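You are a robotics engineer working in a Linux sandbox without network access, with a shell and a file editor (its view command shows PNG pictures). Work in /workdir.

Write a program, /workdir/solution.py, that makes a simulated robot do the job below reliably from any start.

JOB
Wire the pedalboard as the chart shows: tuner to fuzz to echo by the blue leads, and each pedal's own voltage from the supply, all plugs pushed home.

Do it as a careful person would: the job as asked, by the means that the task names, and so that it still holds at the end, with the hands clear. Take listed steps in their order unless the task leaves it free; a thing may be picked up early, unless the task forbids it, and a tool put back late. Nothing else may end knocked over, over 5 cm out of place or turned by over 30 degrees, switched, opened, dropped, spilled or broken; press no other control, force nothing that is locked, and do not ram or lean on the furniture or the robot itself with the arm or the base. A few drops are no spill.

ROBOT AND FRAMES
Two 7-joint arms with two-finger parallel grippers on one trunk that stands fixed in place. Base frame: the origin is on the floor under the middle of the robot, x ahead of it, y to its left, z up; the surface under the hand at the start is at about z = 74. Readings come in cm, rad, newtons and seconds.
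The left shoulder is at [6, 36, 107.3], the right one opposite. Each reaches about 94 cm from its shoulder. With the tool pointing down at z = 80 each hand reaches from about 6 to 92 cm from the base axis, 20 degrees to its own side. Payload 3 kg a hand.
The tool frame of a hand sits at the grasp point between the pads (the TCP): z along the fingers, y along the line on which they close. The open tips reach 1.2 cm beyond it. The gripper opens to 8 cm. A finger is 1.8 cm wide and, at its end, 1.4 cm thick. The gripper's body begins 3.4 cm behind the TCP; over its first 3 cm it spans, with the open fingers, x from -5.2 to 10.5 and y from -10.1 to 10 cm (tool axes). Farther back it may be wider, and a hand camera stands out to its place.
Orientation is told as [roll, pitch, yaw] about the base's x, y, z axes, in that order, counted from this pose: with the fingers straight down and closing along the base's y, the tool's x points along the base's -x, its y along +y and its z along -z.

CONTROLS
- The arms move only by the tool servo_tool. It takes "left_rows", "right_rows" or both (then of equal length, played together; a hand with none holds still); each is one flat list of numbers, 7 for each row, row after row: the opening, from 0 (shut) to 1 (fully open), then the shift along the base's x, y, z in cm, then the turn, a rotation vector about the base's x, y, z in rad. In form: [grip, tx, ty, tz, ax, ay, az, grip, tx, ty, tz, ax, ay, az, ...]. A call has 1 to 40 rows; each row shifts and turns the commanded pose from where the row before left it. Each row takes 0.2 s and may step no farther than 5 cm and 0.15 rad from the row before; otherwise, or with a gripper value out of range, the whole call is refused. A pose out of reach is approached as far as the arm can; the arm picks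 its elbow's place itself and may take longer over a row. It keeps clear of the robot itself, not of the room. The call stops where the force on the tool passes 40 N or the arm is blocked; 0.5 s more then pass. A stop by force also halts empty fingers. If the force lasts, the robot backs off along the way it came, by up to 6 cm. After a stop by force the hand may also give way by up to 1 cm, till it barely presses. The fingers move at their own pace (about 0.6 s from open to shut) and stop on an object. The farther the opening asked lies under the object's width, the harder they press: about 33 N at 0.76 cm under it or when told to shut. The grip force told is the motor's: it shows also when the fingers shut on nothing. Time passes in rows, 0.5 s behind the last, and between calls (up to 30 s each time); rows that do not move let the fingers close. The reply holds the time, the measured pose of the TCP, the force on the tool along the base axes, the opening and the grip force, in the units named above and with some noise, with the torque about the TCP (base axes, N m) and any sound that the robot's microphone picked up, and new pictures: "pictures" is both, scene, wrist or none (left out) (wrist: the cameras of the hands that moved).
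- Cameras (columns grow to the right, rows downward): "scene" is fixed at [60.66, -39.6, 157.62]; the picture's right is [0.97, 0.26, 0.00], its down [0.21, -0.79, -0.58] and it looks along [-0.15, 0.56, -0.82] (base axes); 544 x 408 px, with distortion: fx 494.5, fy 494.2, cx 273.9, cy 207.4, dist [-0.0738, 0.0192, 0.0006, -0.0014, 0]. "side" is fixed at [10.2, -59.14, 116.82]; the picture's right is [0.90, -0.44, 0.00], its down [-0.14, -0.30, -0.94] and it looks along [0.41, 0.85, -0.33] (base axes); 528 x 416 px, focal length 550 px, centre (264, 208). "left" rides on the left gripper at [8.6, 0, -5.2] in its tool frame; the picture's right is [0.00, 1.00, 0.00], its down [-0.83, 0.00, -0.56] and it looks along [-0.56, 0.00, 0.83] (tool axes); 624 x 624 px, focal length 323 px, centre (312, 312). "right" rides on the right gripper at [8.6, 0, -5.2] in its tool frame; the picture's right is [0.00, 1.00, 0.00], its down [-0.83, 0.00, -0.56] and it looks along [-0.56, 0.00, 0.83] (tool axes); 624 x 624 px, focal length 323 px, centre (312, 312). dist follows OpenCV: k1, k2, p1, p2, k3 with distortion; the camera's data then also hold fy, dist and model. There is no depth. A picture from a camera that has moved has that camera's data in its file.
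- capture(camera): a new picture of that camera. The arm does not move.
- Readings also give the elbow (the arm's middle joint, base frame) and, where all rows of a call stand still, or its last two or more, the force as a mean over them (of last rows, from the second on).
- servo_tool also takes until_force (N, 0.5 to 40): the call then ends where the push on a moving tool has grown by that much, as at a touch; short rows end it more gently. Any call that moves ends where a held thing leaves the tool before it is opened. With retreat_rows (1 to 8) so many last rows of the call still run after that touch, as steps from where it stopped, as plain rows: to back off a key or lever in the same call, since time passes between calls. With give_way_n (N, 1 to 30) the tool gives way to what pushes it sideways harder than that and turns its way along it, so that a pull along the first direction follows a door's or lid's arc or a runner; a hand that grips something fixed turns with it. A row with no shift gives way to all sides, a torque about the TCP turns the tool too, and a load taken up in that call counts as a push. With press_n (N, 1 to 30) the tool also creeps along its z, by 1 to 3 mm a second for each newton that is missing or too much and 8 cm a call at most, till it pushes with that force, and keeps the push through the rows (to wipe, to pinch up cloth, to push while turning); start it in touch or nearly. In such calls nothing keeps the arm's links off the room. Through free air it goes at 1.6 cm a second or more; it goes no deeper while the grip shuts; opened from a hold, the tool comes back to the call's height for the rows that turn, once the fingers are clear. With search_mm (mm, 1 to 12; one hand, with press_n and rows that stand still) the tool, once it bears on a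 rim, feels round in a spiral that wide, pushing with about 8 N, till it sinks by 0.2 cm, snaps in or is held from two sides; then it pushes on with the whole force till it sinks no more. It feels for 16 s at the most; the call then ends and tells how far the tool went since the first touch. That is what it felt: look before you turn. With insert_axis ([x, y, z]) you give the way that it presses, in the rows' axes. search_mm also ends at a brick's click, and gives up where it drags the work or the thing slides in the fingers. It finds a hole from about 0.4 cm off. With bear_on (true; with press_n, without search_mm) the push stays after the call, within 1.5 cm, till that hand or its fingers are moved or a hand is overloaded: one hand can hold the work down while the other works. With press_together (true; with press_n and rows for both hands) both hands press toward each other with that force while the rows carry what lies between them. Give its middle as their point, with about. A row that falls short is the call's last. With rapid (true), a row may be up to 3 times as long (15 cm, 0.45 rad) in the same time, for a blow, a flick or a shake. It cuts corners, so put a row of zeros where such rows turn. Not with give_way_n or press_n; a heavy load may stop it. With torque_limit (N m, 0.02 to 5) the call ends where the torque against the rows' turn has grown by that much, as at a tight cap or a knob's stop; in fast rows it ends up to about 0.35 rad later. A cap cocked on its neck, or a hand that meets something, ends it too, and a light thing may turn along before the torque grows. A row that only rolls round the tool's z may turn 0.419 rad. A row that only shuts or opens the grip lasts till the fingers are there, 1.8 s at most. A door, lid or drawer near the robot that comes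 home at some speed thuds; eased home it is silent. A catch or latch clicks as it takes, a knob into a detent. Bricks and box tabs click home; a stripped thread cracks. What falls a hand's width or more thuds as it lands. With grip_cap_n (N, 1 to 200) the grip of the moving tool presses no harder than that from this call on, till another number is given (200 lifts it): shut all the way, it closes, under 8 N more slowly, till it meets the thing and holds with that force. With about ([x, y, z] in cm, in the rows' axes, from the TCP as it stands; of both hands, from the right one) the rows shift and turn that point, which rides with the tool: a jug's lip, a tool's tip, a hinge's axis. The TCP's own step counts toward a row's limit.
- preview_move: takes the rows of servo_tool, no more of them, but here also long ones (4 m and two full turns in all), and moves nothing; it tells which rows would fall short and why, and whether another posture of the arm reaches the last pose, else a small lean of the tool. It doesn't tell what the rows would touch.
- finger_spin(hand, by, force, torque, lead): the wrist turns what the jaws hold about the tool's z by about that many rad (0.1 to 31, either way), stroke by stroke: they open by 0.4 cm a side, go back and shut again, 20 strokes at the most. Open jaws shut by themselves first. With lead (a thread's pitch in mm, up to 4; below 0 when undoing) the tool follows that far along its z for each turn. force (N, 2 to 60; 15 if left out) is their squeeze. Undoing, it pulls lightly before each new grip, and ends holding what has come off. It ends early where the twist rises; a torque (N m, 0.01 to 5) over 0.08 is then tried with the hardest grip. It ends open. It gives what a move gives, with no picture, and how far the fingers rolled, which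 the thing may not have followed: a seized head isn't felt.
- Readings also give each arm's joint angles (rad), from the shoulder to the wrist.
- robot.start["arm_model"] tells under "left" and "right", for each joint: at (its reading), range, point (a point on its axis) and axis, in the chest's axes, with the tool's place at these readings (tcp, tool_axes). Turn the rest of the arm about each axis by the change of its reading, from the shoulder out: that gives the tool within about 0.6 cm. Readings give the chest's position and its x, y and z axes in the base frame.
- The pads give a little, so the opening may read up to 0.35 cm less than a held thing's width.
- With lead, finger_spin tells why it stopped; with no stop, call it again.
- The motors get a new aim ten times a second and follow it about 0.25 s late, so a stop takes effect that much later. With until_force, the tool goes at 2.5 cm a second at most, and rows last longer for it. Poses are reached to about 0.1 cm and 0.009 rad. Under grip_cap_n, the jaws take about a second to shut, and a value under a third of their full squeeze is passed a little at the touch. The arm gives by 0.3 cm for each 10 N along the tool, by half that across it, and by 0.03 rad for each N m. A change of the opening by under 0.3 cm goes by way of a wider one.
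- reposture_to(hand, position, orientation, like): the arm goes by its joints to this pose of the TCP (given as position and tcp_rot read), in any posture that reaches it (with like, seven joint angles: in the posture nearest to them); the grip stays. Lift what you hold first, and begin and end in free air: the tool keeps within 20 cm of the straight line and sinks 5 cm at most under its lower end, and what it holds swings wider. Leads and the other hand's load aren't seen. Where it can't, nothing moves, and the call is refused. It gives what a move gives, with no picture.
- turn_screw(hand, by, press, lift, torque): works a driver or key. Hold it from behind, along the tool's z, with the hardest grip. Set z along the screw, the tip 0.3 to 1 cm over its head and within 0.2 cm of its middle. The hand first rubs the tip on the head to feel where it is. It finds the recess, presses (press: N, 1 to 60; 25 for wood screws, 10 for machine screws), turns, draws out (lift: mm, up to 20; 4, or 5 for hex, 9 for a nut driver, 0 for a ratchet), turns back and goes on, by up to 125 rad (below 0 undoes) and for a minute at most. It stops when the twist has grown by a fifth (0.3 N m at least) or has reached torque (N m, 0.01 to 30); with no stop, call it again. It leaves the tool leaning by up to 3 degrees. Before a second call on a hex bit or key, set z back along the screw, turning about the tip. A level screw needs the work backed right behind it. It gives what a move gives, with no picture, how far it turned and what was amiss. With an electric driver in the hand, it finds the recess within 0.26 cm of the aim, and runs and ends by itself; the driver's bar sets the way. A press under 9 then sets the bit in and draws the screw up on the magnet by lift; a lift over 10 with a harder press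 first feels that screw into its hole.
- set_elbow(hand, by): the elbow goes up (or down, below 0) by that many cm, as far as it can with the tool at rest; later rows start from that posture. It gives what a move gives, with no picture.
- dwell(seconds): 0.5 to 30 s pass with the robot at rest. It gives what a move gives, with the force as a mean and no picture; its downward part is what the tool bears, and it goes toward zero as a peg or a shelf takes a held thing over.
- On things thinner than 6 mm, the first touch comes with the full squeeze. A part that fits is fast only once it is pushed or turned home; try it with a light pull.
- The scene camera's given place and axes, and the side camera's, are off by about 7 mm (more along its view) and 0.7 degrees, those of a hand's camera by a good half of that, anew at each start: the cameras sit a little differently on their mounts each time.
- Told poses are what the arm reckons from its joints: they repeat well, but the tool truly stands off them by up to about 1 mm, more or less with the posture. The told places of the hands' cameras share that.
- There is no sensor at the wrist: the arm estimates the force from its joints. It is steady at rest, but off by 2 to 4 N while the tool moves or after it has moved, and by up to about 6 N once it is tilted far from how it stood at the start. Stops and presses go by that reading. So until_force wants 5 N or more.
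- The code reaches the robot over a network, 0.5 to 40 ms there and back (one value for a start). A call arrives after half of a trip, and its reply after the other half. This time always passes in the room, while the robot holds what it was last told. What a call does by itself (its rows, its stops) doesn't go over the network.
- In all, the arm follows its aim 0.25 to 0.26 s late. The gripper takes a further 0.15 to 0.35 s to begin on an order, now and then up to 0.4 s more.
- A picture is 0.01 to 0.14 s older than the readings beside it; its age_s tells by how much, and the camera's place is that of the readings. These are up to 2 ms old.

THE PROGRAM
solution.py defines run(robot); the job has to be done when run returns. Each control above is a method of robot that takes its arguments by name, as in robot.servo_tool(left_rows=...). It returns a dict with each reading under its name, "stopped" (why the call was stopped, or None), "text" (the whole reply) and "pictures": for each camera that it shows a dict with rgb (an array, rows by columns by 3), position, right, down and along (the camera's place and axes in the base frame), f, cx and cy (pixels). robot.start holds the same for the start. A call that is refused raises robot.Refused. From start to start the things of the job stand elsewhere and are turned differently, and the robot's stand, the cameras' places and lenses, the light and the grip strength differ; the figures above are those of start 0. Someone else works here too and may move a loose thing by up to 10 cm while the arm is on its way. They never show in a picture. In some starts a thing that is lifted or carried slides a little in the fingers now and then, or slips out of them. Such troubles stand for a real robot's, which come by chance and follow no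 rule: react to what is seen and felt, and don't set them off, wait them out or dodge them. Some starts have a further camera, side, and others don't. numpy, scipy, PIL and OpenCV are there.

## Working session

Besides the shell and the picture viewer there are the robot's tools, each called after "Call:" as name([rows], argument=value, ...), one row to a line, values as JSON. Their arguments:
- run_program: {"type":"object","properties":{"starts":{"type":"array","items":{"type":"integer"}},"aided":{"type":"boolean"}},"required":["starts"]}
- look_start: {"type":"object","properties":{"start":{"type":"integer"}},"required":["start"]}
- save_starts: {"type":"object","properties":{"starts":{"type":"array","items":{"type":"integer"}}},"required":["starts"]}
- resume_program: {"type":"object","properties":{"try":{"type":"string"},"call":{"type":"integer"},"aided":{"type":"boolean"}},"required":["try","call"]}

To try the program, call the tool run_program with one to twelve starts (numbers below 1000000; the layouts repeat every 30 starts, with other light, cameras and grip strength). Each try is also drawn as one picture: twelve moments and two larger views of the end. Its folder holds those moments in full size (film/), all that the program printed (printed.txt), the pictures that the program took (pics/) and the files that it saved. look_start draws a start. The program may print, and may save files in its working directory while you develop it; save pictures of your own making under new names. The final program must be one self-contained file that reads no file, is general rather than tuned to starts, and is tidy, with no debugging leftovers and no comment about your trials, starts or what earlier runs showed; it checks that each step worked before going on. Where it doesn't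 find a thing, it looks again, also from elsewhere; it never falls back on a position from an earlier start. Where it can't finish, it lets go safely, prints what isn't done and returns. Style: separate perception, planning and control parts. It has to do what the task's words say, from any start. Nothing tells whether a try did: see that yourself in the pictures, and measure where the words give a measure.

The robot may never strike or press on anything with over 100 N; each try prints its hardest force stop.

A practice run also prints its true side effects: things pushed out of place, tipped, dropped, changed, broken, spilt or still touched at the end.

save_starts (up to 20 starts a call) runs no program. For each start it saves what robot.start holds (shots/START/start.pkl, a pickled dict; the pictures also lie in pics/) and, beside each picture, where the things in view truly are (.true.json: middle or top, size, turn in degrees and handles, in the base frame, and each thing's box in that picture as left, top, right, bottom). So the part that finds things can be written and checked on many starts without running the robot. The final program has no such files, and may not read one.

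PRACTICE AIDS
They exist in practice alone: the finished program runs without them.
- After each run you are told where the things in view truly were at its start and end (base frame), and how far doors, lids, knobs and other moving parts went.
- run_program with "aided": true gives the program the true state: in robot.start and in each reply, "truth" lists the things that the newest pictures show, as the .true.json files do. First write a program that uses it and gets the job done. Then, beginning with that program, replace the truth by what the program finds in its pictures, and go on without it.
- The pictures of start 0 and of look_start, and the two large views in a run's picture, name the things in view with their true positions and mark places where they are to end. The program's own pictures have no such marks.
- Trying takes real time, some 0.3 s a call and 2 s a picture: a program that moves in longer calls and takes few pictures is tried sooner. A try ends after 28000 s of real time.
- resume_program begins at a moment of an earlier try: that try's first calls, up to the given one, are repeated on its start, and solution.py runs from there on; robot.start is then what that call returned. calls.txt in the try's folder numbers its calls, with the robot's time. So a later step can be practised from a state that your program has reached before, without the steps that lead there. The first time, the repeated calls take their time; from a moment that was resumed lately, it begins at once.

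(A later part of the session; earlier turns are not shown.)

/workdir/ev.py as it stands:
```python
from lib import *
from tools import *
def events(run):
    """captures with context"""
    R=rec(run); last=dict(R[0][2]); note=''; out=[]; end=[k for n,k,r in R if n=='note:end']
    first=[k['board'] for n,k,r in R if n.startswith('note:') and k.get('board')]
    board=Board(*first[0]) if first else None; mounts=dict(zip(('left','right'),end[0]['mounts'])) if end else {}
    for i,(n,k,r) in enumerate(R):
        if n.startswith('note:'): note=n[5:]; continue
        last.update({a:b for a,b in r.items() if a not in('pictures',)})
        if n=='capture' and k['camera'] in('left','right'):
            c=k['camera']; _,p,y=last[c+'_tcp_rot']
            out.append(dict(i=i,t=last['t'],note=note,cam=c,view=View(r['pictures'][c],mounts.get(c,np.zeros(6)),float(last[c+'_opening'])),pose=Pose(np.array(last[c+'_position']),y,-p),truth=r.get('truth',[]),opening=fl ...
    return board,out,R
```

View /workdir/tmp/a.png

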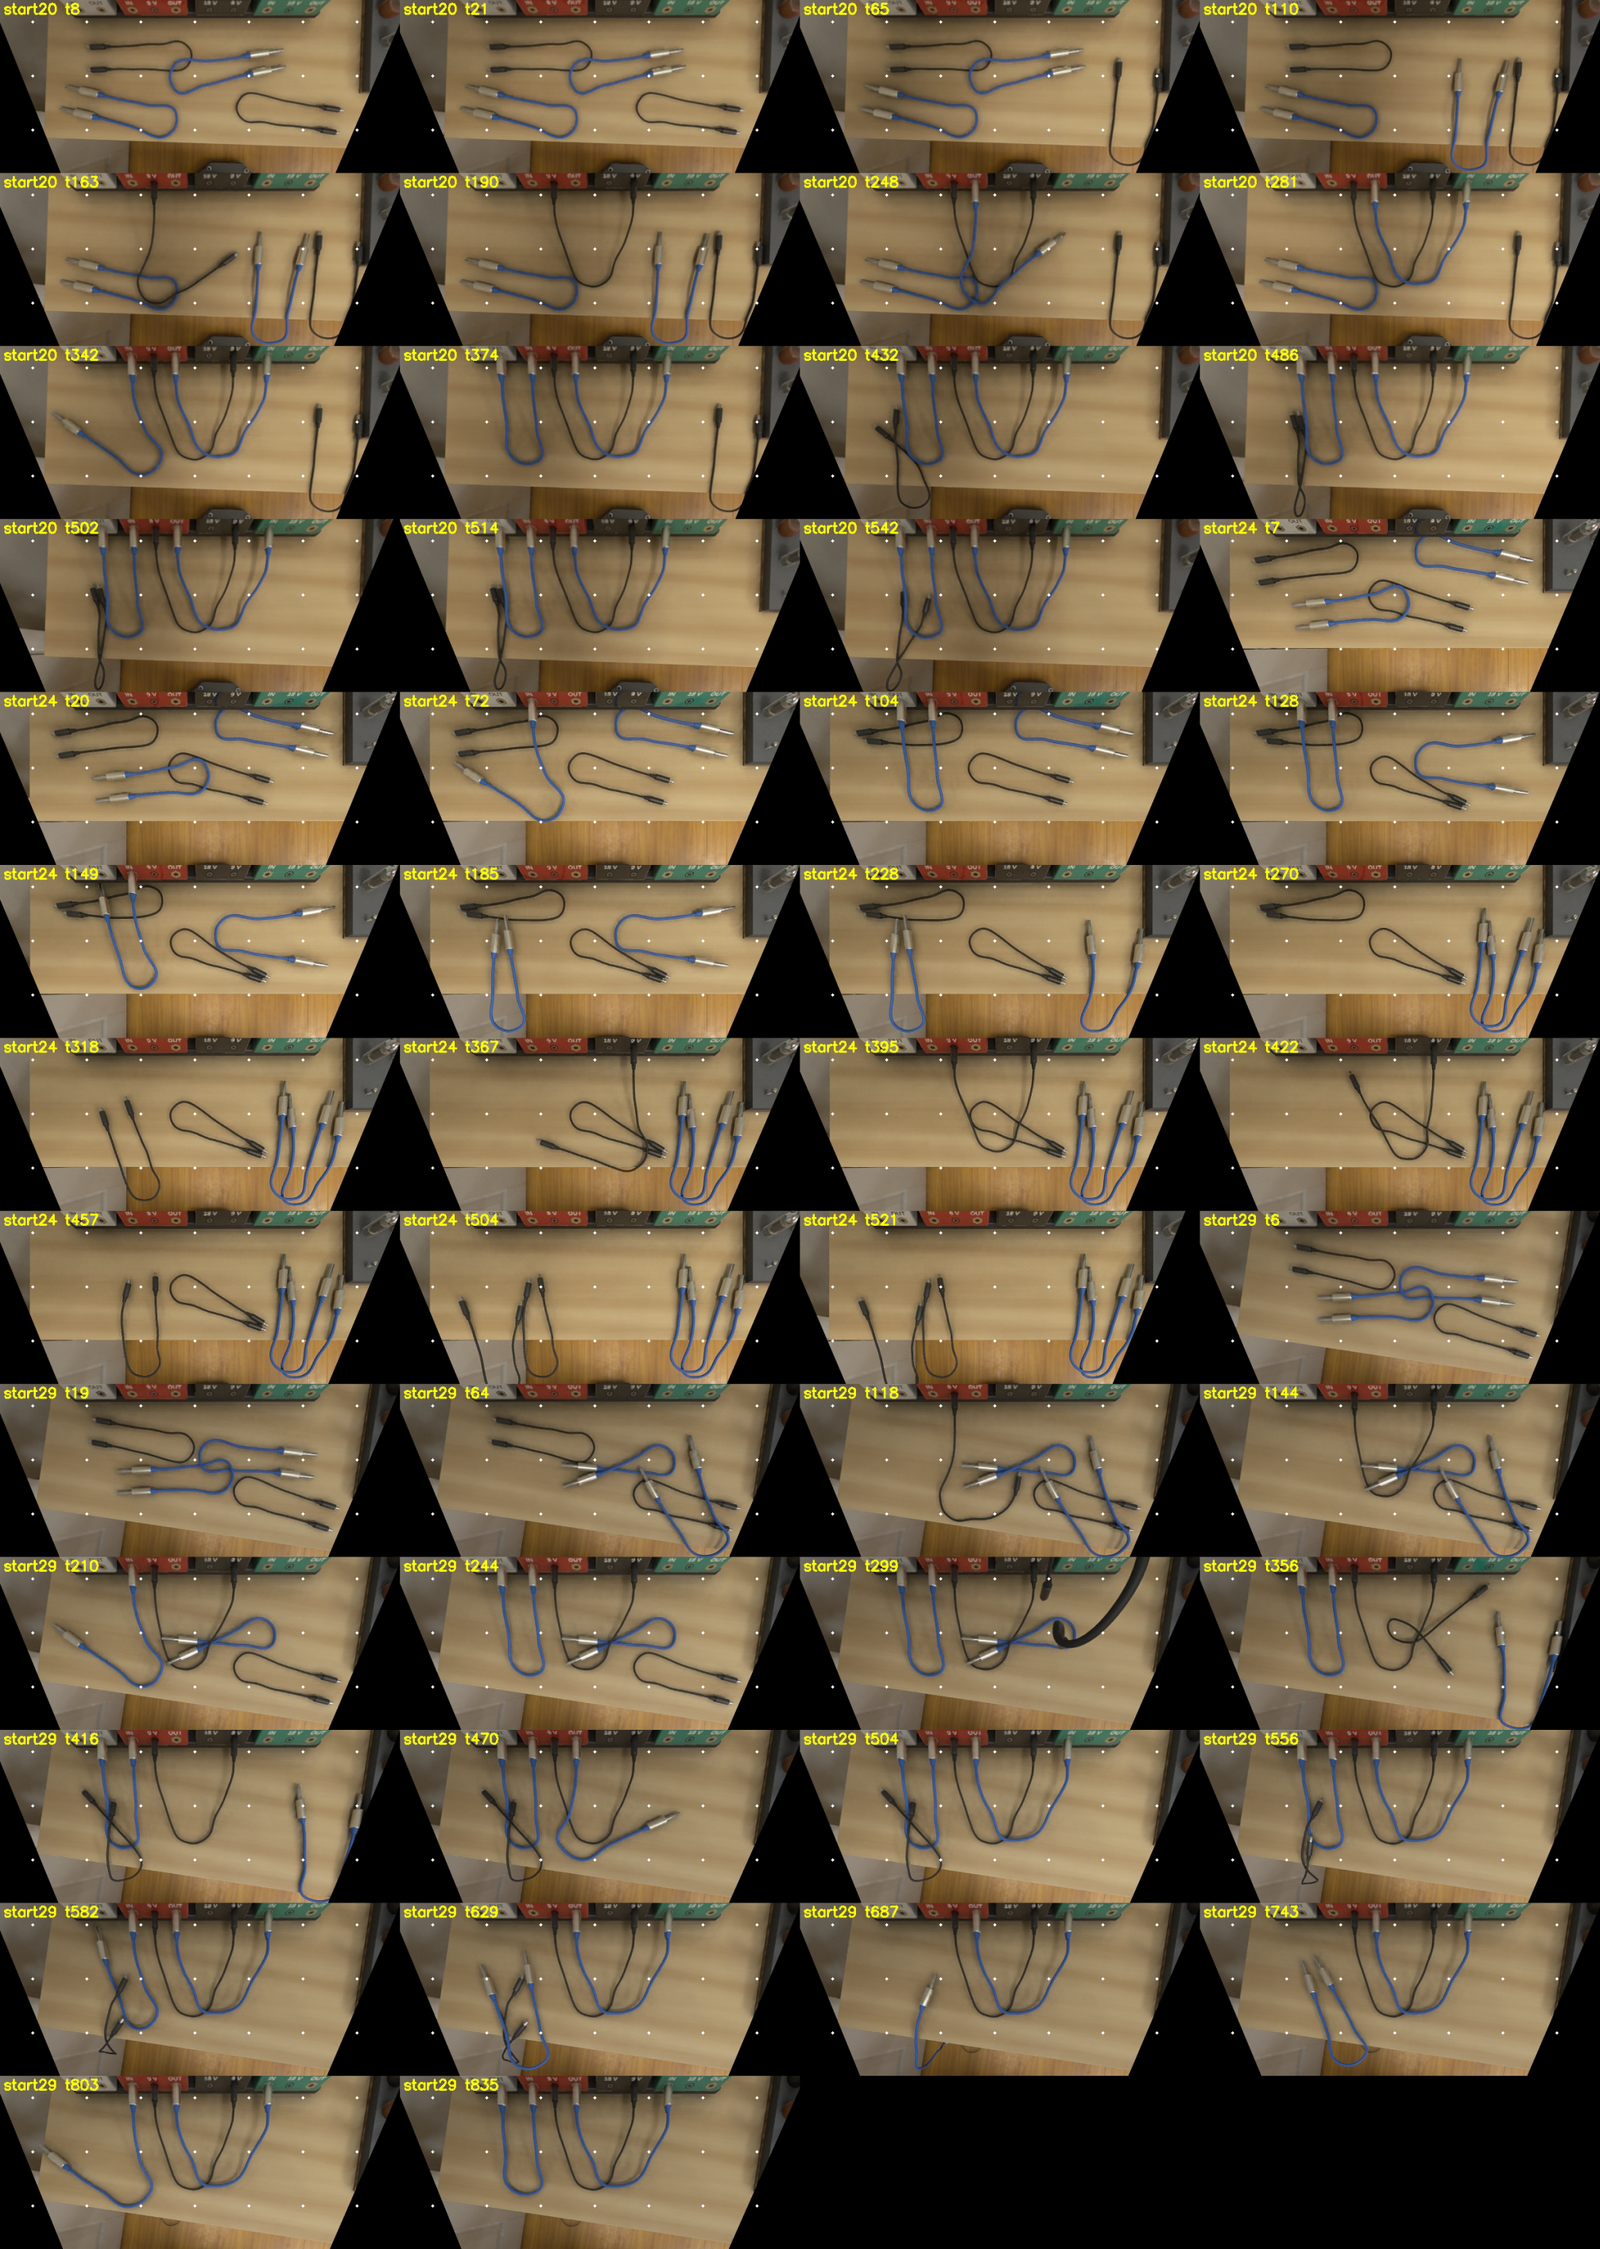

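```bash
cd /workdir && for s in 20 24 29; do echo "== $s"; cat runs/032_start$s/printed.txt | cut -c1-200; done; cat tmp/lay2.py
```

```text
== 20
21 black cord to LAY left
70 blue cord to LAY left
115 black>fuzz 9 V left
163 black>supply 9 V left
194 blue>fuzz out left
248 blue>echo in left
267   hold [-1.7  -0.07  0.43  0.12  0.5 ]
285 blue>fuzz in left
342 blue>tuner out left
378 black>LAY left
432 black>LAY left
491 black>LAY left
496 Trouble: the plug is not where it was seen
506 black>LAY left
509 Trouble: the plug is not where it was seen
519 black>LAY left
534 Trouble: the fingers shut to 0.39 cm, not to 1.05 cm
547 Dragging a black lead into the open left
559 Trouble: the fingers shut to 0.00 cm, not to 0.38 cm
real 1133 cpu 55 {'servo_tool': 936, 'capture': 72, 'reposture_to': 11, 'dwell': 57} 6
== 24
20 blue>fuzz in left
72 blue>tuner out left
89   hold [-1.47  0.07  0.52 -0.05  0.54]
104 Dragging a blue lead into the open left
128 Unplugging tuner out to make way for another lead.
149 Laying the lead in fuzz in again left
185 blue cord to LAY left
228 blue>LAY left
275 black cord to LAY left
322 black>supply 9 V left
367 black>fuzz 9 V left
400 Unplugging fuzz 9 V to make way for another lead.
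422 Laying the lead in supply 9 V again left
462 black cord to LAY left
510 blue>echo in left
519 Trouble: there is no room for the fingers
527 black>LAY left
real 1073 cpu 99 {'servo_tool': 804, 'capture': 65, 'dwell': 78, 'reposture_to': 14} 0
== 29
19 blue>LAY left
69 black>fuzz 9 V left
118 black>supply 9 V left
151 blue>fuzz in left
210 blue>tuner out left
244 black cord to LAY left
304 blue cord to LAY left
356 black>LAY left
416 blue>fuzz out left
470 blue>echo in left
504 black>LAY left
562 Unplugging tuner out to make way for another lead.
582 Laying the lead in fuzz in again left
632 black>LAY left
692 blue>LAY left
748 blue>fuzz in left
788   hold [-1.86 -0.08  0.63 -0.    0.62]
803 blue>tuner out left
840 Trouble: no loose lead is to be seen
847 Trouble: no loose lead is to be seen
real 1953 cpu 68 {'servo_tool': 1656, 'capture': 92, 'dwell': 111, 'reposture_to': 14} 6
import sys; sys.path.insert(0,'/workdir')
from ev import *
ims=[]
for run in sys.argv[1:]:
    b,E,R=events(run); last=-9
    for e in E:
        if e['pose'].position[2]>100 and abs(b.local(e['pose'].position)[0])<4 and e['t']-last>9:
            last=e['t']
            S,O=np.meshgrid(np.arange(36,-38,-0.125),np.arange(-4,28,0.125))
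            im=e['view'].sample(e['view'].rgb,b.point(S,O,74.6))
            im=np.uint8(255*(im/255)**0.8)
            for s in range(-30,31,10):
                for d in (0,10,20): cv2.circle(im,(int((36-s)*8),int((d+4)*8)),2,(255,255,255),-1)
            cv2.putText(im,run[4:]+' t%.0f'%e['t'],(5,20),0,0.7,(255,255,0),2); ims.append(im)
sheet(ims,4,'tmp/a.png',0.85)
```

```bash
cd /workdir && cat src/a_facts.py src/f_grasp.py src/f_moves.py
```

```text
"""Wire the pedalboard: two blue patch leads and two black power leads.

Lengths are in cm and angles in rad, in the robot's base frame unless said otherwise.
"""
from collections import Counter, namedtuple
from dataclasses import dataclass, replace
from functools import cache, cached_property
from itertools import product

import cv2
import numpy as np
from scipy.optimize import least_squares
from scipy.spatial import cKDTree
from scipy.spatial.transform import Rotation

# ======================================================================================
# What is known beforehand: the chart and the sizes of the things and of the hand
# ======================================================================================

TABLE = 74.0
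UP, STILL = np.array([0.0, 0.0, 1.0]), np.zeros(3)


@dataclass(frozen=True)
class Fall:
    """How a lead that hangs by one plug comes down on the table. Its cord pushes the lower plug ahead."""
    hand_out: float       # the hand ends so far from the board,
    bow: float            # on a way that bows outward by so much;
    plug_out: float       # the lower plug then lies so far from the board,
    drift: float          # and so far to the side of where it hung
    spread: float         # half the width that the lead may take up


@dataclass(frozen=True)
class Kind:
    """A type of lead. Places along the plug count from its middle toward its tip."""
    name: str
    boot: float           # where the cord enters the boot
    body: tuple           # rear and front end of the body
    tip: float
    radius: float         # of the body
    shaft_radius: float
    cord_radius: float
    hold: float           # where the fingers take the body
    seated: float         # how far its middle stays outside the socket
    push: float           # the force that surely sends it home
    fall: Fall


PATCH = Kind("blue", -3.75, (-2.8, 0.7), 3.7, 0.7, 0.32, 0.275, -1.25, 0.55, 19.0, Fall(11.0, 0.0, 11.3, 4.8, 6.3))
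POWER = Kind("black", -2.28, (-1.27, 1.3), 2.2, 0.525, 0.275, 0.19, -0.45, 1.2, 15.0, Fall(19.5, 3.0, 13.5, 1.6, 4.2))
CORD_LENGTH = 33.0


@dataclass(frozen=True)
class Socket:
    name: str
    kind: Kind
    side: float           # to the left of the board's middle


SOCKETS = {socket.name: socket for socket in (
    Socket("tuner in", PATCH, 19.2), Socket("tuner out", PATCH, 15.6),
    Socket("fuzz in", PATCH, 10.4), Socket("fuzz 9 V", POWER, 6.8), Socket("fuzz out", PATCH, 3.2),
    Socket("supply 18 V", POWER, -2.4), Socket("supply 9 V", POWER, -6.4),
    Socket("echo in", PATCH, -12.0), Socket("echo 18 V", POWER, -15.6), Socket("echo out", PATCH, -19.2))}

# Each wire of the chart: its left and its right socket.
CHART = [(SOCKETS[left], SOCKETS[right]) for left, right in (
    ("fuzz out", "echo in"), ("fuzz 9 V", "supply 9 V"),
    ("supply 18 V", "echo 18 V"), ("tuner out", "fuzz in"))]

SOCKET_HEIGHT = TABLE + 3.95
PEDAL_BOTTOM, PEDAL_TOP, KNOB_TOP = TABLE + 2.5, TABLE + 6.5, TABLE + 8.2
PEDAL_HALF_WIDTH, PEDAL_DEPTH = 5.4, 10.7
FUZZ_SIDE, ECHO_SIDE = 6.8, -15.6
BOARD_HALF_WIDTH, BOARD_DEPTH = 22.2, 13.0

FINGER_REACH = 1.27       # beyond the TCP
FINGER_WIDTH, FINGER_THICKNESS = 1.8, 1.43
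FULL_OPENING = 8.0


def heading(angle):
    return np.array([np.cos(angle), np.sin(angle), 0.0])


def wrap(angle):
    return (angle + np.pi) % (2 * np.pi) - np.pi


@dataclass(frozen=True, eq=False)
class Pose:
    """A pose of the TCP: fingers down, facing `yaw`, their tips leaning forward by `tilt`."""
    position: np.ndarray
    yaw: float
    tilt: float = 0.0

    @cached_property
    def axes(self):
        return Rotation.from_euler("yz", [-self.tilt, self.yaw]).as_matrix() * [-1, 1, -1]

    def shifted(self, shift):
        return replace(self, position=self.position + shift)

    def at_height(self, z):
        return self.shifted((z - self.position[2]) * UP)

    def toward(self, other, share):
        return Pose(self.position + share * (other.position - self.position),
                    self.yaw + share * (other.yaw - self.yaw),
                    self.tilt + share * (other.tilt - self.tilt))


@dataclass(frozen=True, eq=False)
class Board:
    """The pedalboard: the middle of its row of sockets, and the way that plugs go in."""
    origin: np.ndarray
    yaw: float

    def point(self, side, out, z):
        """The place `side` to the left of the middle and `out` in front of the sockets."""
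        side, out, z = (part[..., None] for part in np.broadcast_arrays(side, out, z))
        return (self.origin * [1, 1, 0] + side * heading(self.yaw + np.pi / 2)
                - out * heading(self.yaw) + z * UP)

    def shift(self, side, out):
        return self.point(side, out, 0.0) - self.point(0.0, 0.0, 0.0)

    def local(self, points):
        """The side and out of these places."""
        offset = points - self.origin
        return offset @ heading(self.yaw + np.pi / 2), -offset @ heading(self.yaw)

    def mouth(self, socket):
        return self.point(socket.side, 0.0, self.origin[2])

    def moved(self, change):
        return Board(self.origin + change[:3], self.yaw + change[3])


class Trouble(Exception):
    """A step did not work; the message tells which."""
# ======================================================================================
# Planning: room for the hand, and grasps
# ======================================================================================

FAIR_GRASP = 3.2               # the highest cost of a grasp that is worth trying
LEEWAY = 1.5                   # so much more is taken where there is no other way
TALL_TOP = TABLE + 11.0
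WALL_ROOM = 6.5                # the hand may reach so far past the table's left edge
LOOP_LENGTH = 17.5             # the cord of a finished wire reaches so far out
CORD_MARGIN = 0.8              # the fingers keep so far from where a plugged cord should run
SLANTS = np.radians([0, -10, 10, -20, 20, -30, 30, -40, 40, -50, 50])


def box_points(xs, ys, z):
    return np.array(list(product(xs, ys, [z])))


HAND_UNDERSIDE = np.concatenate([
    box_points([-2.1, 0.0, 2.1], np.linspace(-10.1, 10.1, 15), -3.45),
    box_points([-5.2, -3.7], [-1.6, 1.6], -4.5),
    box_points([4.0, 6.5, 8.5, 10.5], [-2.6, 0.0, 2.6], -3.3)])


def finger_points(inner, outer, count=7):
    """Places on the ends of both fingers, in the tool's axes, between these distances from the TCP."""
    across = np.linspace(inner, outer, count)
    return box_points(np.linspace(-0.5, 0.5, count) * FINGER_WIDTH, np.r_[-across, across], FINGER_REACH)


def outside_loop(wire, side, out):
    """How far these places lie outside the loop that a wire's cord makes; below zero inside it."""
    left, right = wire
    half = np.interp(out, [6.0, 15.0, LOOP_LENGTH], [(left.side - right.side) / 2, 3.0, 1.0])
    beside = abs(side - (left.side + right.side) / 2) - half
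    return np.where(out > LOOP_LENGTH, np.hypot(np.maximum(beside, 0), out - LOOP_LENGTH),
                    np.maximum(beside, out - LOOP_LENGTH))


def cord_cost(room):
    """The cost of coming so near a plugged cord. A finger on it levers its plug out; one under it drags the board."""
    return np.where(room < CORD_MARGIN, np.inf, np.interp(room, [CORD_MARGIN, 2.0], [1.2, 0.0]))


def pinch_cost(gap):
    """The cost of shutting the fingers with another lead so near the space between them."""
    return np.interp(gap, [-0.05, 0.25], [2.0, 0.0])


def plug_cost(gap):
    """The cost of coming so near another loose plug."""
    return np.interp(gap, [-0.3, 0.1, 0.4], [4.0, 0.7, 0.0])


@dataclass(frozen=True, eq=False)
class Scene:
    """What is known of the table at one moment."""
    board: Board
    room: Room
    ground: Ground
    plugs: list
    filled: frozenset
    lead: Lead = None     # the loose lead in work
    others: tuple = ()    # the loose leads that are to be left alone

    @property
    def wires(self):
        """The finished wires."""
        return frozenset(wire for wire in CHART if self.filled.issuperset(wire))

    def plugs_of(self, kind):
        return [plug for plug in self.plugs if plug.kind is kind]

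    def sure_plugs(self):
        return ([plug for plug in self.plugs if plug.quality > LIKELY_PLUG + 0.05]
                + [plug for lead in (self.lead, *self.others) if lead for plug in lead.plugs])

    def clearance(self, pose, opening):
        """How far the hand stays from the board, the plugs in it, the wall and other things."""
        fingers = finger_points(opening / 2, opening / 2 + FINGER_THICKNESS, 3)
        points = pose.position + np.r_[HAND_UNDERSIDE, fingers] @ pose.axes.T
        side, out = self.board.local(points)
        boxes = [(0.0, 21.3, 0.2, PEDAL_TOP), (0.0, 21.0, -2.2, KNOB_TOP), (0.0, BOARD_HALF_WIDTH, 0.7, PEDAL_BOTTOM)]
        boxes += [(socket.side, socket.kind.radius, socket.kind.seated - socket.kind.boot,
                   SOCKET_HEIGHT + socket.kind.radius - 0.3) for socket in self.filled]
        gaps = [np.maximum.reduce([abs(side - middle) - half, out - front, -BOARD_DEPTH - out, points[:, 2] - top])
                for middle, half, front, top in boxes]
        gaps += [np.maximum(self.room.to_tall(points) - 0.3, points[:, 2] - TALL_TOP),
                 self.room.left + WALL_ROOM - points[:, 1]]
        return np.min(gaps)

    def cord_room(self, points):
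        """How far all of these places stay from where the plugged cords should run."""
        side, out = self.board.local(points)
        legs = [np.hypot(side - socket.side, np.maximum(out - 11.0, 0)) for socket in self.filled.difference(*self.wires)]
        return np.min([abs(outside_loop(wire, side, out)) for wire in self.wires] + legs, initial=np.inf)

    def clutter(self, points):
        """How surely something lies on the table at these places."""
        return self.ground.grid.at(self.ground.solid, points)

    def raised_cords(self, points, own):
        """The cost of the cords that are seen to slope over these places, from plugged plugs to the table."""
        side, out = self.board.local(points)
        near = np.any([abs(side - socket.side) < 1.5 + 0.3 * out for socket in self.filled], 0) & (out < 15.0)
        if not near.any():
            return 0.0
        rise = np.interp(out, [5.0, 15.0], [3.3, 0.0]) * [[0.75], [1.1]]
        seen = self.ground.view.cast(points * [1, 1, 0] + (Ground.LEVEL + rise)[..., None] * UP, Ground.LEVEL)
        cords = self.clutter(seen) * (own.gap(seen) > 0.2 if own else 1)
        return (near * cords.max(0) * np.interp(out, [9.0, 14.0], [16.0, 4.0])).mean()


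@dataclass(frozen=True, eq=False)
class Grasp:
    pose: Pose
    opening: float
    width: float          # of what the fingers shut on
    cost: float
    retreat: float = 0.0  # how far the hand draws back before it lifts

    def widened(self, left, right):
        return replace(self, pose=self.pose.shifted((left - right) / 2 * self.pose.axes[:, 1]),
                       opening=self.opening + left + right, cost=self.cost + 1.2 * (0.65 - min(left, right)))

    def footprint(self, count=7):
        """Places under the open fingers, and places between them."""
        inner = self.opening / 2
        return [self.pose.position + finger_points(*span, count) @ self.pose.axes.T
                for span in ((inner, inner + FINGER_THICKNESS), (0.0, inner))]


def stances(scene, place, direction, radius, slants=SLANTS):
    """How the hand fits over a round thing that runs along `direction`, with the fingers just touching it.

    Fingers at a slant turn the thing as they shut.
    """
    for slant in slants:
        opening = FINGER_WIDTH * np.tan(abs(slant)) + 2 * radius / np.cos(slant)
        for tilt in (0.0, 0.14, 0.26):
            height = TABLE + 0.08 + FINGER_REACH * np.cos(tilt) + FINGER_WIDTH / 2 * np.sin(tilt)
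            pose = Pose(place, wrap(direction + slant), tilt).at_height(height)
            pose = pose.shifted(-(height - TABLE - radius) * np.tan(tilt) * heading(pose.yaw))
            clearance = scene.clearance(pose, opening + 1.3)
            if clearance >= 0.35 and abs(pose.yaw) < 2.9:
                yield Grasp(pose, opening, 2 * radius, 1.3 * slant ** 2 + 2.5 * tilt + 0.6 * max(1.2 - clearance, 0))
                break


def best_first(grasps):
    return sorted((grasp for grasp in grasps if grasp.cost < np.inf), key=lambda grasp: grasp.cost)


def grasps_at(scene, place, direction, radius, own=None, slants=SLANTS):
    """Ways to take a round thing, each weighed by what else is seen under and between the fingers."""
    neighbours = [plug for plug in scene.sure_plugs() if plug.gap(place) < 6.0 and not (own and own.overlaps(plug))]

    def weighed(grasp):
        under, between = grasp.footprint()
        pinch = sum(pinch_cost(other.gap(between).min()) for other in scene.others if other.gap(place) < 4.0)
        between = between[abs((between - place) @ heading(direction + np.pi / 2)) > radius + 0.25]
        both = np.r_[under, between]
        return replace(grasp, cost=grasp.cost + pinch + np.interp(radius, [0.3, 0.5, 0.7], [12.0, 7.0, 3.2])
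                       * scene.clutter(under).mean() + 4.5 * scene.clutter(between).mean()
                       + cord_cost(scene.cord_room(both)) + scene.raised_cords(both, own)
                       + plug_cost(min([plug.gap(both).min() for plug in neighbours], default=1.0)))

    spares = (0.65, 0.65), (0.3, 0.3), (0.1, 0.65), (0.65, 0.1)
    return [grasp for stance in stances(scene, place, direction, radius, slants)
            for grasp in best_first(weighed(stance.widened(*spare)) for spare in spares)[:1]]


def with_retreat(scene, plug, grasp):
    """The grasp with the retreat that draws the plug's tip out from under the board or a plugged cord."""
    ahead, kind = heading(grasp.pose.yaw), plug.kind
    front = grasp.pose.position + np.linspace(0.0, kind.tip - kind.hold, 8)[:, None] * ahead
    for retreat in np.arange(0.0, 4.1, 1.0):
        moved = replace(grasp, pose=grasp.pose.shifted(-retreat * ahead), opening=grasp.width)
        if scene.cord_room(moved.footprint(3)[0]) < CORD_MARGIN or scene.clearance(moved.pose, grasp.width) < 0.3:
            break
        side, out = scene.board.local(front[-1] - retreat * ahead)
        if scene.cord_room(front - retreat * ahead) > 1.2 and (out > 1.2 or abs(side) > BOARD_HALF_WIDTH + 0.5):
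            return replace(grasp, retreat=retreat, cost=grasp.cost + 0.25 * retreat)
    return replace(grasp, cost=np.inf)


def plug_grasps(scene, plug):
    """Ways to take a plug by its body with its tip ahead, the best first."""
    kind = plug.kind
    return best_first(with_retreat(scene, plug, replace(grasp, cost=grasp.cost + 0.5 * abs(shift) + max(shift, 0)))
                      for shift in ((0.0, -0.6, 0.35) if kind is PATCH else (0.0, -0.3))
                      for grasp in grasps_at(scene, plug.point(kind.hold + shift), plug.yaw, kind.radius, plug))


def cord_places(scene, lead, anywhere=False):
    """Where a lead's cord is seen on the table, near its bend or anywhere: (place, direction, cost)."""
    for k in range(3, len(lead.cord) - 3, 2):
        place, step = np.r_[lead.cord[k], TABLE], lead.cord[k + 1] - lead.cord[k - 1]
        off_middle = CORD_STEP * abs(k - len(lead.cord) / 2)
        if ((anywhere or off_middle < 4.0 and len(lead.plugs) == 2) and scene.room.to_edge(place) > 0.5
                and scene.ground.grid.at(scene.ground.cord(lead.kind), place) > 0.6):
            for turn in (0.0, np.pi):
                yield place, np.arctan2(step[1], step[0]) + turn, 0.1 * off_middle


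def cord_grasps(scene, lead, anywhere):
    """Ways to take a lead by its cord, the best first."""
    return best_first(replace(grasp, cost=grasp.cost + cost) for place, direction, cost in cord_places(scene, lead, anywhere)
                      for grasp in grasps_at(scene, place, direction, lead.kind.cord_radius,
                                             slants=SLANTS if anywhere else SLANTS[[0, 3, 4]]))


def socket_grasp(plug, tilt):
    """The way to take a plug that sticks in a socket."""
    kind = plug.kind
    pose = Pose(plug.point(kind.hold) + (FINGER_REACH - kind.radius) * UP, plug.yaw, tilt)
    return Grasp(pose, 2 * kind.radius + 0.9, 2 * kind.radius, 3.0 * tilt)
# ======================================================================================
# Planning: the moves
# ======================================================================================

FREE_HEIGHT = TABLE + 13.0     # of the TCP: the hand passes over everything on the table
CARRY_HEIGHT = TABLE + 9.0
SHED_HEIGHT = TABLE + 22.0     # of the TCP: the loop of a finished wire cannot stay on a finger
HANG_HEIGHT = TABLE + 39.0     # of the TCP: a lead hangs clear of the table
DRAG_HEIGHT = 1.5              # the fingers pass so high over the table when they drag a lead
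LAID_OUT = 9.0                 # the plugs of a lead that is laid down lie so far from the board
BEND_RADIUS, LEG_LENGTH = 2.6, 12.4
SPLAY = 0.058                  # the loose plug of a begun wire lies turned by so much for each cm of width


def ready_pose(board, socket, tilt):
    """In front of a socket, where the hand's camera sees both it and the held plug."""
    return Pose(board.point(socket.side, 12.5, TABLE + 6.3), board.yaw, tilt)


def watch_pose(board, socket):
    """Above a socket, where the hand's camera sees the plug in it."""
    return Pose(board.point(socket.side, 3.5, FREE_HEIGHT), board.yaw, 0.25)


def way_in(board, socket, hold):
    """The hand's poses: above the place before the socket, lined up before it, and home."""
    home = hold.pose_for(seated_plug(board, socket))
    lined_up = home.shifted(-(socket.kind.tip - socket.kind.seated + 0.9) * heading(board.yaw))
    return lined_up.shifted(2.0 * UP), lined_up, home


def finger_room(board, pose):
    """How far the fingers stay from the pedals' face."""
    return board.local(pose.position)[1] - FINGER_WIDTH / 2 - FINGER_REACH * np.sin(pose.tilt)


def laid_lead(board, kind, side):
    """A lead as it will lie when it has been laid down: a U with its plugs toward the board."""
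    start = LAID_OUT - kind.boot
    leg, arc = np.arange(start, start + LEG_LENGTH, CORD_STEP), np.linspace(0, np.pi, 14)
    cord = board.point(side + BEND_RADIUS * np.r_[1 + 0 * leg, np.cos(arc), -1 + 0 * leg],
                       np.r_[leg, start + LEG_LENGTH + BEND_RADIUS * np.sin(arc), leg[::-1]], 0.0)
    plugs = (Plug(kind, board.point(side + way * BEND_RADIUS, LAID_OUT, TABLE), board.yaw) for way in (1, -1))
    return Lead(tuple(plugs), cord[:, :2])


@dataclass(frozen=True, eq=False)
class Landing:
    """Lift a lead till it hangs, turn it to face the board and let it down. A leaning hand reaches farther."""
    side: float                     # where the lead hangs
    out: float = LAID_OUT + 1.0     # where the hand may let go of it
    low_out: float = LAID_OUT + 1.0  # where the hand is when it has come down
    aside: float = 0.0              # how far the hand goes to the left as it comes down
    bow: float = 0.0                # how far its way down bows outward
    turn: float = 0.0               # of the hand, from facing the board
    lean: float = 0.0

    @classmethod
    def by_plug(cls, fall, side, bend):
        """The cord keeps its bend, so the lower plug comes to lie on that side; the hand makes room for it."""
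        return cls(side, low_out=fall.hand_out, aside=-bend * (2 * BEND_RADIUS + 1.2 - fall.drift), bow=fall.bow)

    @classmethod
    def by_cord(cls, board, lead, pose, side):
        """The landing that lays a lead down at `side`, when the hand holds its cord at `pose`.

        Held off the middle of its bend, the lead spreads toward its shorter leg.
        """
        apex, turn = lead.apex, wrap(pose.yaw - lead.apex.yaw)
        ahead = (pose.position - apex.position) @ heading(apex.yaw)
        out = LAID_OUT - lead.kind.boot + LEG_LENGTH + BEND_RADIUS - ahead
        return cls(side - 2.3 * np.sin(2 * turn), out, out - 2.0, turn=turn)

    def route(self, board, start):
        """The poses on the way up, and those on the way down."""
        behind, touch_out, length = (np.interp(self.out, [10.0, 25.0], ends)
                                     for ends in ([8.0, -5.0], [13.5, 9.0], [33.0, 21.0]))
        height = min(TABLE + length + 12.0, HANG_HEIGHT) + 3.0 * self.lean

        def hanging(side, out, yaw):
            place = board.point(side, out, height) + (behind - 5.0 * self.lean) * heading(yaw - self.turn)
            return Pose(place, yaw, max(start.tilt, self.lean))

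        raised, end = start.at_height(CARRY_HEIGHT), self.end(board, start.tilt)
        lifted = hanging(np.clip(board.local(start.position)[0], -8.0, 8.0), 14.5, start.yaw)
        over = hanging(self.side, touch_out, end.yaw)
        touch = over.at_height(TABLE + length)
        return ((raised, raised.toward(lifted, 0.75).at_height(TABLE + 22.0), lifted),
                (over, touch, touch.toward(end, 0.5).shifted(-self.bow * heading(board.yaw)), end))

    def end(self, board, tilt):
        return Pose(board.point(self.side + self.aside, self.low_out, TABLE + 7.0), board.yaw + self.turn, tilt)

    def laid(self, board, tilt):
        """Where to let go of the lead."""
        return Pose(board.point(self.side + self.aside, self.out, TABLE + FINGER_REACH + 0.3 + tilt),
                    board.yaw + self.turn, tilt)


@dataclass(frozen=True, eq=False)
class Carry:
    """Take `plug` to `socket`, with its lead let down at `landing` first.

    Without a socket, lay the lead down there; without a plug, it is held by its cord.
    """
    plug: Plug
    socket: Socket
    landing: Landing = None

    def route(self, board, start):
        """The poses on the way up, and those on the way down."""
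        if self.landing:
            return self.landing.route(board, start)
        return (start.at_height(FREE_HEIGHT),), (ready_pose(board, self.socket, start.tilt).at_height(FREE_HEIGHT),)

    def poses(self, board, pose):
        """Every pose on the way, from above the grasp at `pose` on."""
        up, down = self.route(board, pose)
        if self.socket is None:
            return pose.at_height(FREE_HEIGHT), pose, *up, *down, self.landing.laid(board, pose.tilt)
        home = way_in(board, self.socket, Hold.of(self.plug, pose))[-1]
        return pose.at_height(FREE_HEIGHT), pose, *up, *down, ready_pose(board, self.socket, pose.tilt), home


@dataclass(frozen=True, eq=False)
class Slide:
    """Push a plug into its socket, draw it out, or drag a lead over the table."""
    shift: np.ndarray

    def poses(self, _, pose):
        return pose.at_height(FREE_HEIGHT), pose, pose.shifted(self.shift)
```

```bash
cd /workdir && cat t13.py rp.py | head -120; cat src/d_outline.py | head -30; sed -n '/^class Lead/,$p' src/c_table.py
```

```text
from firsts import *
from rp import say,sayg,state,survey_scene
import time
from multiprocessing import Pool
def tell(b,g,p):
    at='%.0f,%.0f '%b.local(g.pose.position)+'c%.1f'%g.cost
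    if isinstance(p,Slide): return 'DRAG %s y%.1f by %.0f,%.0f'%(at,wrap(g.pose.yaw-b.yaw),*b.local(b.origin+p.shift))
    return '%s %s>%s land %.0f%s'%(p.plug.kind.name if p.plug else 'CORD%.1f'%g.width,at,p.socket.name if p.socket else 'LAY',p.landing.side,' lean' if p.landing.lean else '')
def seq(o,b,wired,leads,lays,shown=None):
    txt=[]
    while leads:
        opts=[]
        for lead in leads:
            others=leads-{lead}; wires=[w for w in CHART if w not in wired and w[0].kind is lead.kind]; lift=o.lift_cost(lead,wired,others)
            takes={p:o.take_cost(lead,p,wired,others) for p in lead.plugs+((None,) if lead in o.leads else ())}
            for plug,spot in takes.items():
                at='(%.0f,%.0f)'%b.local(plug.middle) if plug else '(U%.0f,%.0f)'%b.local(lead.apex.position)
                for w in wires:
                    rest=o.remainder(wired|{w},others,lays)
                    if plug and lead.bend(plug):
                        for la,side in o.landings(w,lead.bend(plug),wired,others)[:1]:
                            opts.append((lift+spot+la+rest,'%s%+d%s[%.1f %.1f %.1f]'%('BCDA'[CHART.index(w)],lead.bend(plug),at,spot,lift,la),wired|{w},others,lays))
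                    if lead in o.leads: opts.append((lift+spot+LAY_COST+RETRY_COST+rest,'%s??%s[%.1f %.1f]'%('BCDA'[CHART.index(w)],at,spot,lift),wired|{w},others,lays))
                if wires and lays and lead in o.leads:
                    for laid,side in o.slots.items():
                        if laid.kind is lead.kind and not any(o.touches(laid,x) for x in others) and not any(o.trap_cost(laid,w) for w in wired):
                            opts.append((lift+spot+LAY_COST+o.remainder(wired,others|{laid},lays-1),'lay%s>%.0f[%.1f %.1f]'%(at,side,spot,lift),wired,others|{laid},lays-1))
        if not opts: break
        _,t,wired,leads,lays=min(opts,key=lambda x:x[0]); txt.append(t)
    return ' '.join(txt)
def plan(job,leads):
    sc=next(iter(leads.values()))
    b=job.board; t=time.time()
    try: lead,c=job.decide(leads)
    except Trouble as e: return 'TROUBLE %s'%e
    t2=time.time(); o=Outlook(sc,leads,job.memory); sides=sorted(set(o.slots.values()))
    out='%s L%.0f R%.0f %s %.0fs | '%(''.join(l.kind.name[2]+str(len(l.plugs))+'?'*int(l.turning==0) for l in leads),sides[-1],sides[0],c and '%s %.1f %s'%(c.arm.side[0],c.cost,tell(b,c.grasp,c.move)),t2-t)
    if not c: return out+'UNWIRE '+wire_over(lead,sc,job.filled)[0].name
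    others=o.leads-{lead}
    if isinstance(c.move,Slide): return out
    if c.move.socket: return out+seq(o,b,sc.wires|{w for w in CHART if c.move.socket in w},others,2)
    side=c.move.landing.side-c.move.landing.aside
    return out+seq(o,b,sc.wires,others|{min((l for l in o.slots if l.kind is lead.kind),key=lambda l:abs(o.slots[l]-side))},1)
def one(a):
    if ':' in a:
        run,t=a.split(':'); job,e=state(run,float(t)); sc=survey_scene(job,e); job.surveys=lambda:[sc]; return a+' '+plan(job,job.sight_leads())
    job=first(int(a)); return a+' '+plan(job,job.sight_leads())
if __name__=='__main__':
    with Pool(2) as p:
        for line in p.imap(one,sys.argv[1:] or [str(n) for n in sorted(FIRSTS)]): print(line,flush=True)
from ev import *
np.set_printoptions(legacy='1.25',precision=2,suppress=True,linewidth=200)
class Fake:
    Refused=KeyError
    def __init__(s,st): s.start=st
_cache={}
def state(run,t):
    """a Job as it stood at the capture nearest t, and that capture"""
    if run not in _cache:
        b,E,R=events(run); _cache[run]=(b,E,R,Room([e['view'] for e in E[:3]],b))
    b,E,R,room=_cache[run]; e=min(E,key=lambda e:abs(e['t']-t))
    job=Job(Fake(R[0][2])); job.board=b; job.room=room; target=None
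    for n,k,r in R[1:e['i']+1]:
        if n.startswith('note:Taking') and 'better' not in n: target=[s for s in SOCKETS.values() if ' to '+s.name+' with' in n][0]
        if n.startswith('note:Laying'): target=[s for s in SOCKETS.values() if ' in '+s.name+' again' in n][0]; job.filled=[s for s in job.filled if s is not target]
        if n.startswith('note:  push True'): job.filled+=[target]*(target not in job.filled)
        if n.startswith('note:') and 'filled' in k and not n.startswith(('note:  push True','note:Laying')): job.filled=[SOCKETS[x] for x in k["filled"]]
        if r: job.readings.update({a:v for a,v in r.items() if a!='pictures'})
    job.target=target
    return job,e
def survey_scene(job,e): return job.scene(e['view'],job.board.point([-38,38],[[0],[30]],0),1.0)
def near_scene(job,e): return job.scene(e['view'],e['pose'].position-5*heading(e['pose'].yaw),9.0,least=0.5)
def say(b,p): return '%s s%.1f d%.1f y%.2f q%.2f'%(p.kind.name,*b.local(p.middle),wrap(p.yaw-b.yaw),p.quality)
def sayg(b,g): return 'y%.2f t%.2f o%.1f c%.1f'%(wrap(g.pose.yaw-b.yaw),g.pose.tilt,g.opening,g.cost)
if __name__=='__main__':
    import sys
    for arg in sys.argv[1:]:
        run,ts=arg.split(':')
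        for t in ts.split(','):
            job,e=state(run,float(t)); b=job.board
            sc=survey_scene(job,e) if e['pose'].position[2]>95 else near_scene(job,e)
            print(run,t,[s.name for s in job.filled])
            for p in sc.plugs: print('  ',say(b,p),[sayg(b,g) for g in plug_grasps(sc,p)[:3]])
# ======================================================================================
# Perception: a plug's exact place, from its outline
# ======================================================================================

def outline_of(*curves):
    """Short strokes along curves on a plug, each given by its two ends and its count of strokes.

    A place on a plug is (along, radius, round); round is 0 toward the eye and 1 or -1 at the sides.
    """
    strokes = [np.array(start) + np.outer([share - 0.01, share + 0.01], np.subtract(end, start))
               for start, end, count in curves for share in (np.arange(count) + 0.5) / count]
    return np.concatenate([strokes, np.multiply(strokes, [1, 1, -1])])


def flank(rear, rear_radius, front, front_radius, count):
    return (rear, rear_radius, 1), (front, front_radius, 1), count


def rim(along, radius, count, start=0.0, end=0.9):
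    return (along, radius, start), (along, radius, end), count


OUTLINES = {
    PATCH: outline_of(flank(-3.75, 0.335, -2.8, 0.545, 8), flank(1.9, 0.32, 3.5, 0.32, 6),
                      rim(-3.75, 0.335, 2), rim(-3.75, 0.335, 2, start=1.0, end=1.4), rim(-2.8, 0.545, 7, end=1.05),
                      rim(-2.72, 0.7, 3, start=0.6, end=1.3), rim(0.63, 0.7, 5, start=0.2), rim(3.55, 0.32, 4)),
    POWER: outline_of(flank(-2.28, 0.278, -1.27, 0.375, 6), flank(-1.2, 0.525, 1.2, 0.525, 4),
                      rim(-1.22, 0.525, 5, start=1.0, end=1.5), rim(-1.22, 0.525, 2),
                      rim(-2.28, 0.278, 2, start=1.05, end=1.5), rim(1.25, 0.525, 6), rim(2.08, 0.265, 3)),
}
class Lead:
    """A lead as seen: its loose plugs, and its cord from the first of them on."""
    plugs: tuple
    cord: np.ndarray
    flaws: float = 0.0

    @property
    def kind(self):
        return self.plugs[0].kind

    @property
    def clearness(self):
        return min(plug.quality for plug in self.plugs) - 0.01 * self.flaws - 0.2 * (len(self.plugs) < 2)

    def repeats(self, other):
        """Whether this is another sight of that lead, or of a part of it."""
        return (any(plug.overlaps(known) for plug, known in product(self.plugs, other.plugs))
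                or len(self.plugs) < 2 and np.median(other.gap(self.cord)) < 0.3)

    @cached_property
    def turning(self):
        """How far the cord turns to the left; zero where it is not all seen, or may be misread where it crosses itself."""
        steps, third = np.diff(self.cord, axis=0), len(self.cord) // 3
        turning = wrap(np.diff(np.arctan2(steps[:, 1], steps[:, 0]))).sum()
        apart = np.linalg.norm(self.cord[:third, None] - self.cord[-third:], axis=-1).min()
        return turning * (len(self.plugs) == 2 and apart > 1.0 and 1.5 < abs(turning) < 4.5)

    def bend(self, plug):
        """1 if the cord bends round to the left of this plug, -1 if to the right, 0 if that is unsure."""
        return int(np.sign(self.turning)) * (-1 if plug is self.plugs[0] else 1)

    @cached_property
    def apex(self):
        """The middle of the cord's bend, facing the plugs."""
        place = self.cord[len(self.cord) // 2]
        x, y = np.mean([plug.middle[:2] for plug in self.plugs], 0) - place
        return Pose(np.r_[place, TABLE], np.arctan2(y, x))

    @cached_property
    def spine(self):
        """Places close together along its middle line."""
        plugs = [plug.point(np.arange(self.kind.boot, self.kind.body[1], 0.15))[:, :2] for plug in self.plugs]
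        return np.concatenate([*np.linspace(self.cord[:-1], self.cord[1:], 4, endpoint=False), *plugs, self.cord[-1:]])

    @cached_property
    def tree(self):
        return cKDTree(self.spine)

    def shifted(self, shift):
        return Lead(tuple(replace(plug, middle=plug.middle + shift) for plug in self.plugs), self.cord + shift[:2])

    def gap(self, points):
        """How far these places lie outside the lead, as seen from above."""
        points = np.insert(points[..., :2], 2, 0.0, axis=-1)
        return np.minimum.reduce([self.tree.query(points[..., :2])[0] - self.kind.cord_radius,
                                  *(plug.gap(points) for plug in self.plugs)])


def seated_plug(board, socket):
    """A plug that is home in this socket."""
    return Plug(socket.kind, board.point(socket.side, socket.kind.seated, board.origin[2]), board.yaw)


def find_loose_leads(ground, plugs):
    """Pair plugs of one kind by their cords. A plug without a partner stands for a lead if it or its cord is clear."""
    ways = {plug: follow_cord(ground, plug, plugs) for plug in plugs}
    links = sorted(((ways[first][k], first, second) for first in plugs for k, second in enumerate(plugs)
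                    if not first.overlaps(second)),
                   key=lambda link: link[0][0] - 10 * (link[1].quality + link[2].quality))
    leads, left = [], list(plugs)
    for (flaws, cord), first, second in links:
        lenience = 2.0 if min(first.quality, second.quality) > CLEAR_PLUG + 0.08 else 1.0
        if flaws < lenience * MOST_FLAWS and first in left and second in left:
            leads.append(Lead((first, second), cord, flaws))
            left = [plug for plug in left if not (first.overlaps(plug) or second.overlaps(plug))]
    halves = []
    for plug in left:
        flaws, cord = ways[plug][-1]
        half = Lead((plug,), cord, min(flaws, MOST_FLAWS))
        if not any(map(half.repeats, leads + halves)) and (plug.quality > CLEAR_PLUG or flaws < MOST_FLAWS / 2):
            halves.append(half)
    if len(leads) == 1 and len(halves) == 2 and halves[0].plugs[0].same_as(halves[1].plugs[0], within=7.0):
        first, second = halves
        return leads + [Lead(first.plugs + second.plugs, np.r_[first.cord[:23], second.cord[22::-1]], MOST_FLAWS)]
    return leads + halves


def clearest_leads(leads, kinds):
    """Of the leads found in several views, the clearest sight of each; `kinds` counts how many there are."""
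    best = []
    for lead in sorted(leads, key=lambda lead: -lead.clearness):
        alike = [other for other in best if other.kind is lead.kind]
        if len(alike) < kinds[lead.kind] and not any(map(lead.repeats, alike)):
            best.append(lead)
    return best


def find_other_end(ground, plugs, seated, strangers):
    """The lead that hangs on the plug `seated`, or None if its loose plug is not among `plugs`.

    `strangers` are the plugs of the other loose lead of this kind as last seen; None if there is no such lead.
    """
    kind = seated.kind
    boot = ground.view.cast(seated.point(kind.boot), ground.LEVEL)
    anchor = replace(seated, middle=boot - kind.boot * heading(seated.yaw))
    ways = {plug: follow_cord(ground, plug, plugs + [anchor]) for plug in plugs}

    def doubt(own):
        rest = [ways[first][k][0] for first in plugs for k, second in enumerate(plugs)
                if not first.overlaps(second) and not (own and (own.overlaps(first) or own.overlaps(second)))]
        other_lead = 0.0 if strangers is None else min(rest + [MOST_FLAWS])
        if own is None:
            return other_lead + MOST_FLAWS + (3.0 if strangers is None else -3.0)
        nearest = min([np.linalg.norm(own.middle - plug.middle) for plug in strangers or []], default=np.inf)
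        return (other_lead + min(ways[own][-2][0], MOST_FLAWS) + np.interp(nearest, [1.0, 4.0], [8.0, 0.0])
                + 25 * max(CLEAR_PLUG - own.quality, 0) - own.quality - 5.0 * (other_lead < MOST_FLAWS / 2 and strangers is not None))

    plug = min([*plugs, None], key=doubt)
    return plug and Lead((plug,), ways[plug][-2][1])


def lies_under(ground, lead, other):
    """Whether `other`, a lead of the other colour, lies on `lead` somewhere."""
    blue, black = (lead, other) if lead.kind is PATCH else (other, lead)
    crossing = black.spine[blue.gap(black.spine) < -0.1]
    hidden = ground.grid.at(cv2.dilate(ground.black, np.ones((3, 3))), crossing) < 0.5
    return len(crossing) > 1 and (hidden.mean() > 0.15 if lead is black else hidden.mean() < 0.3)
```

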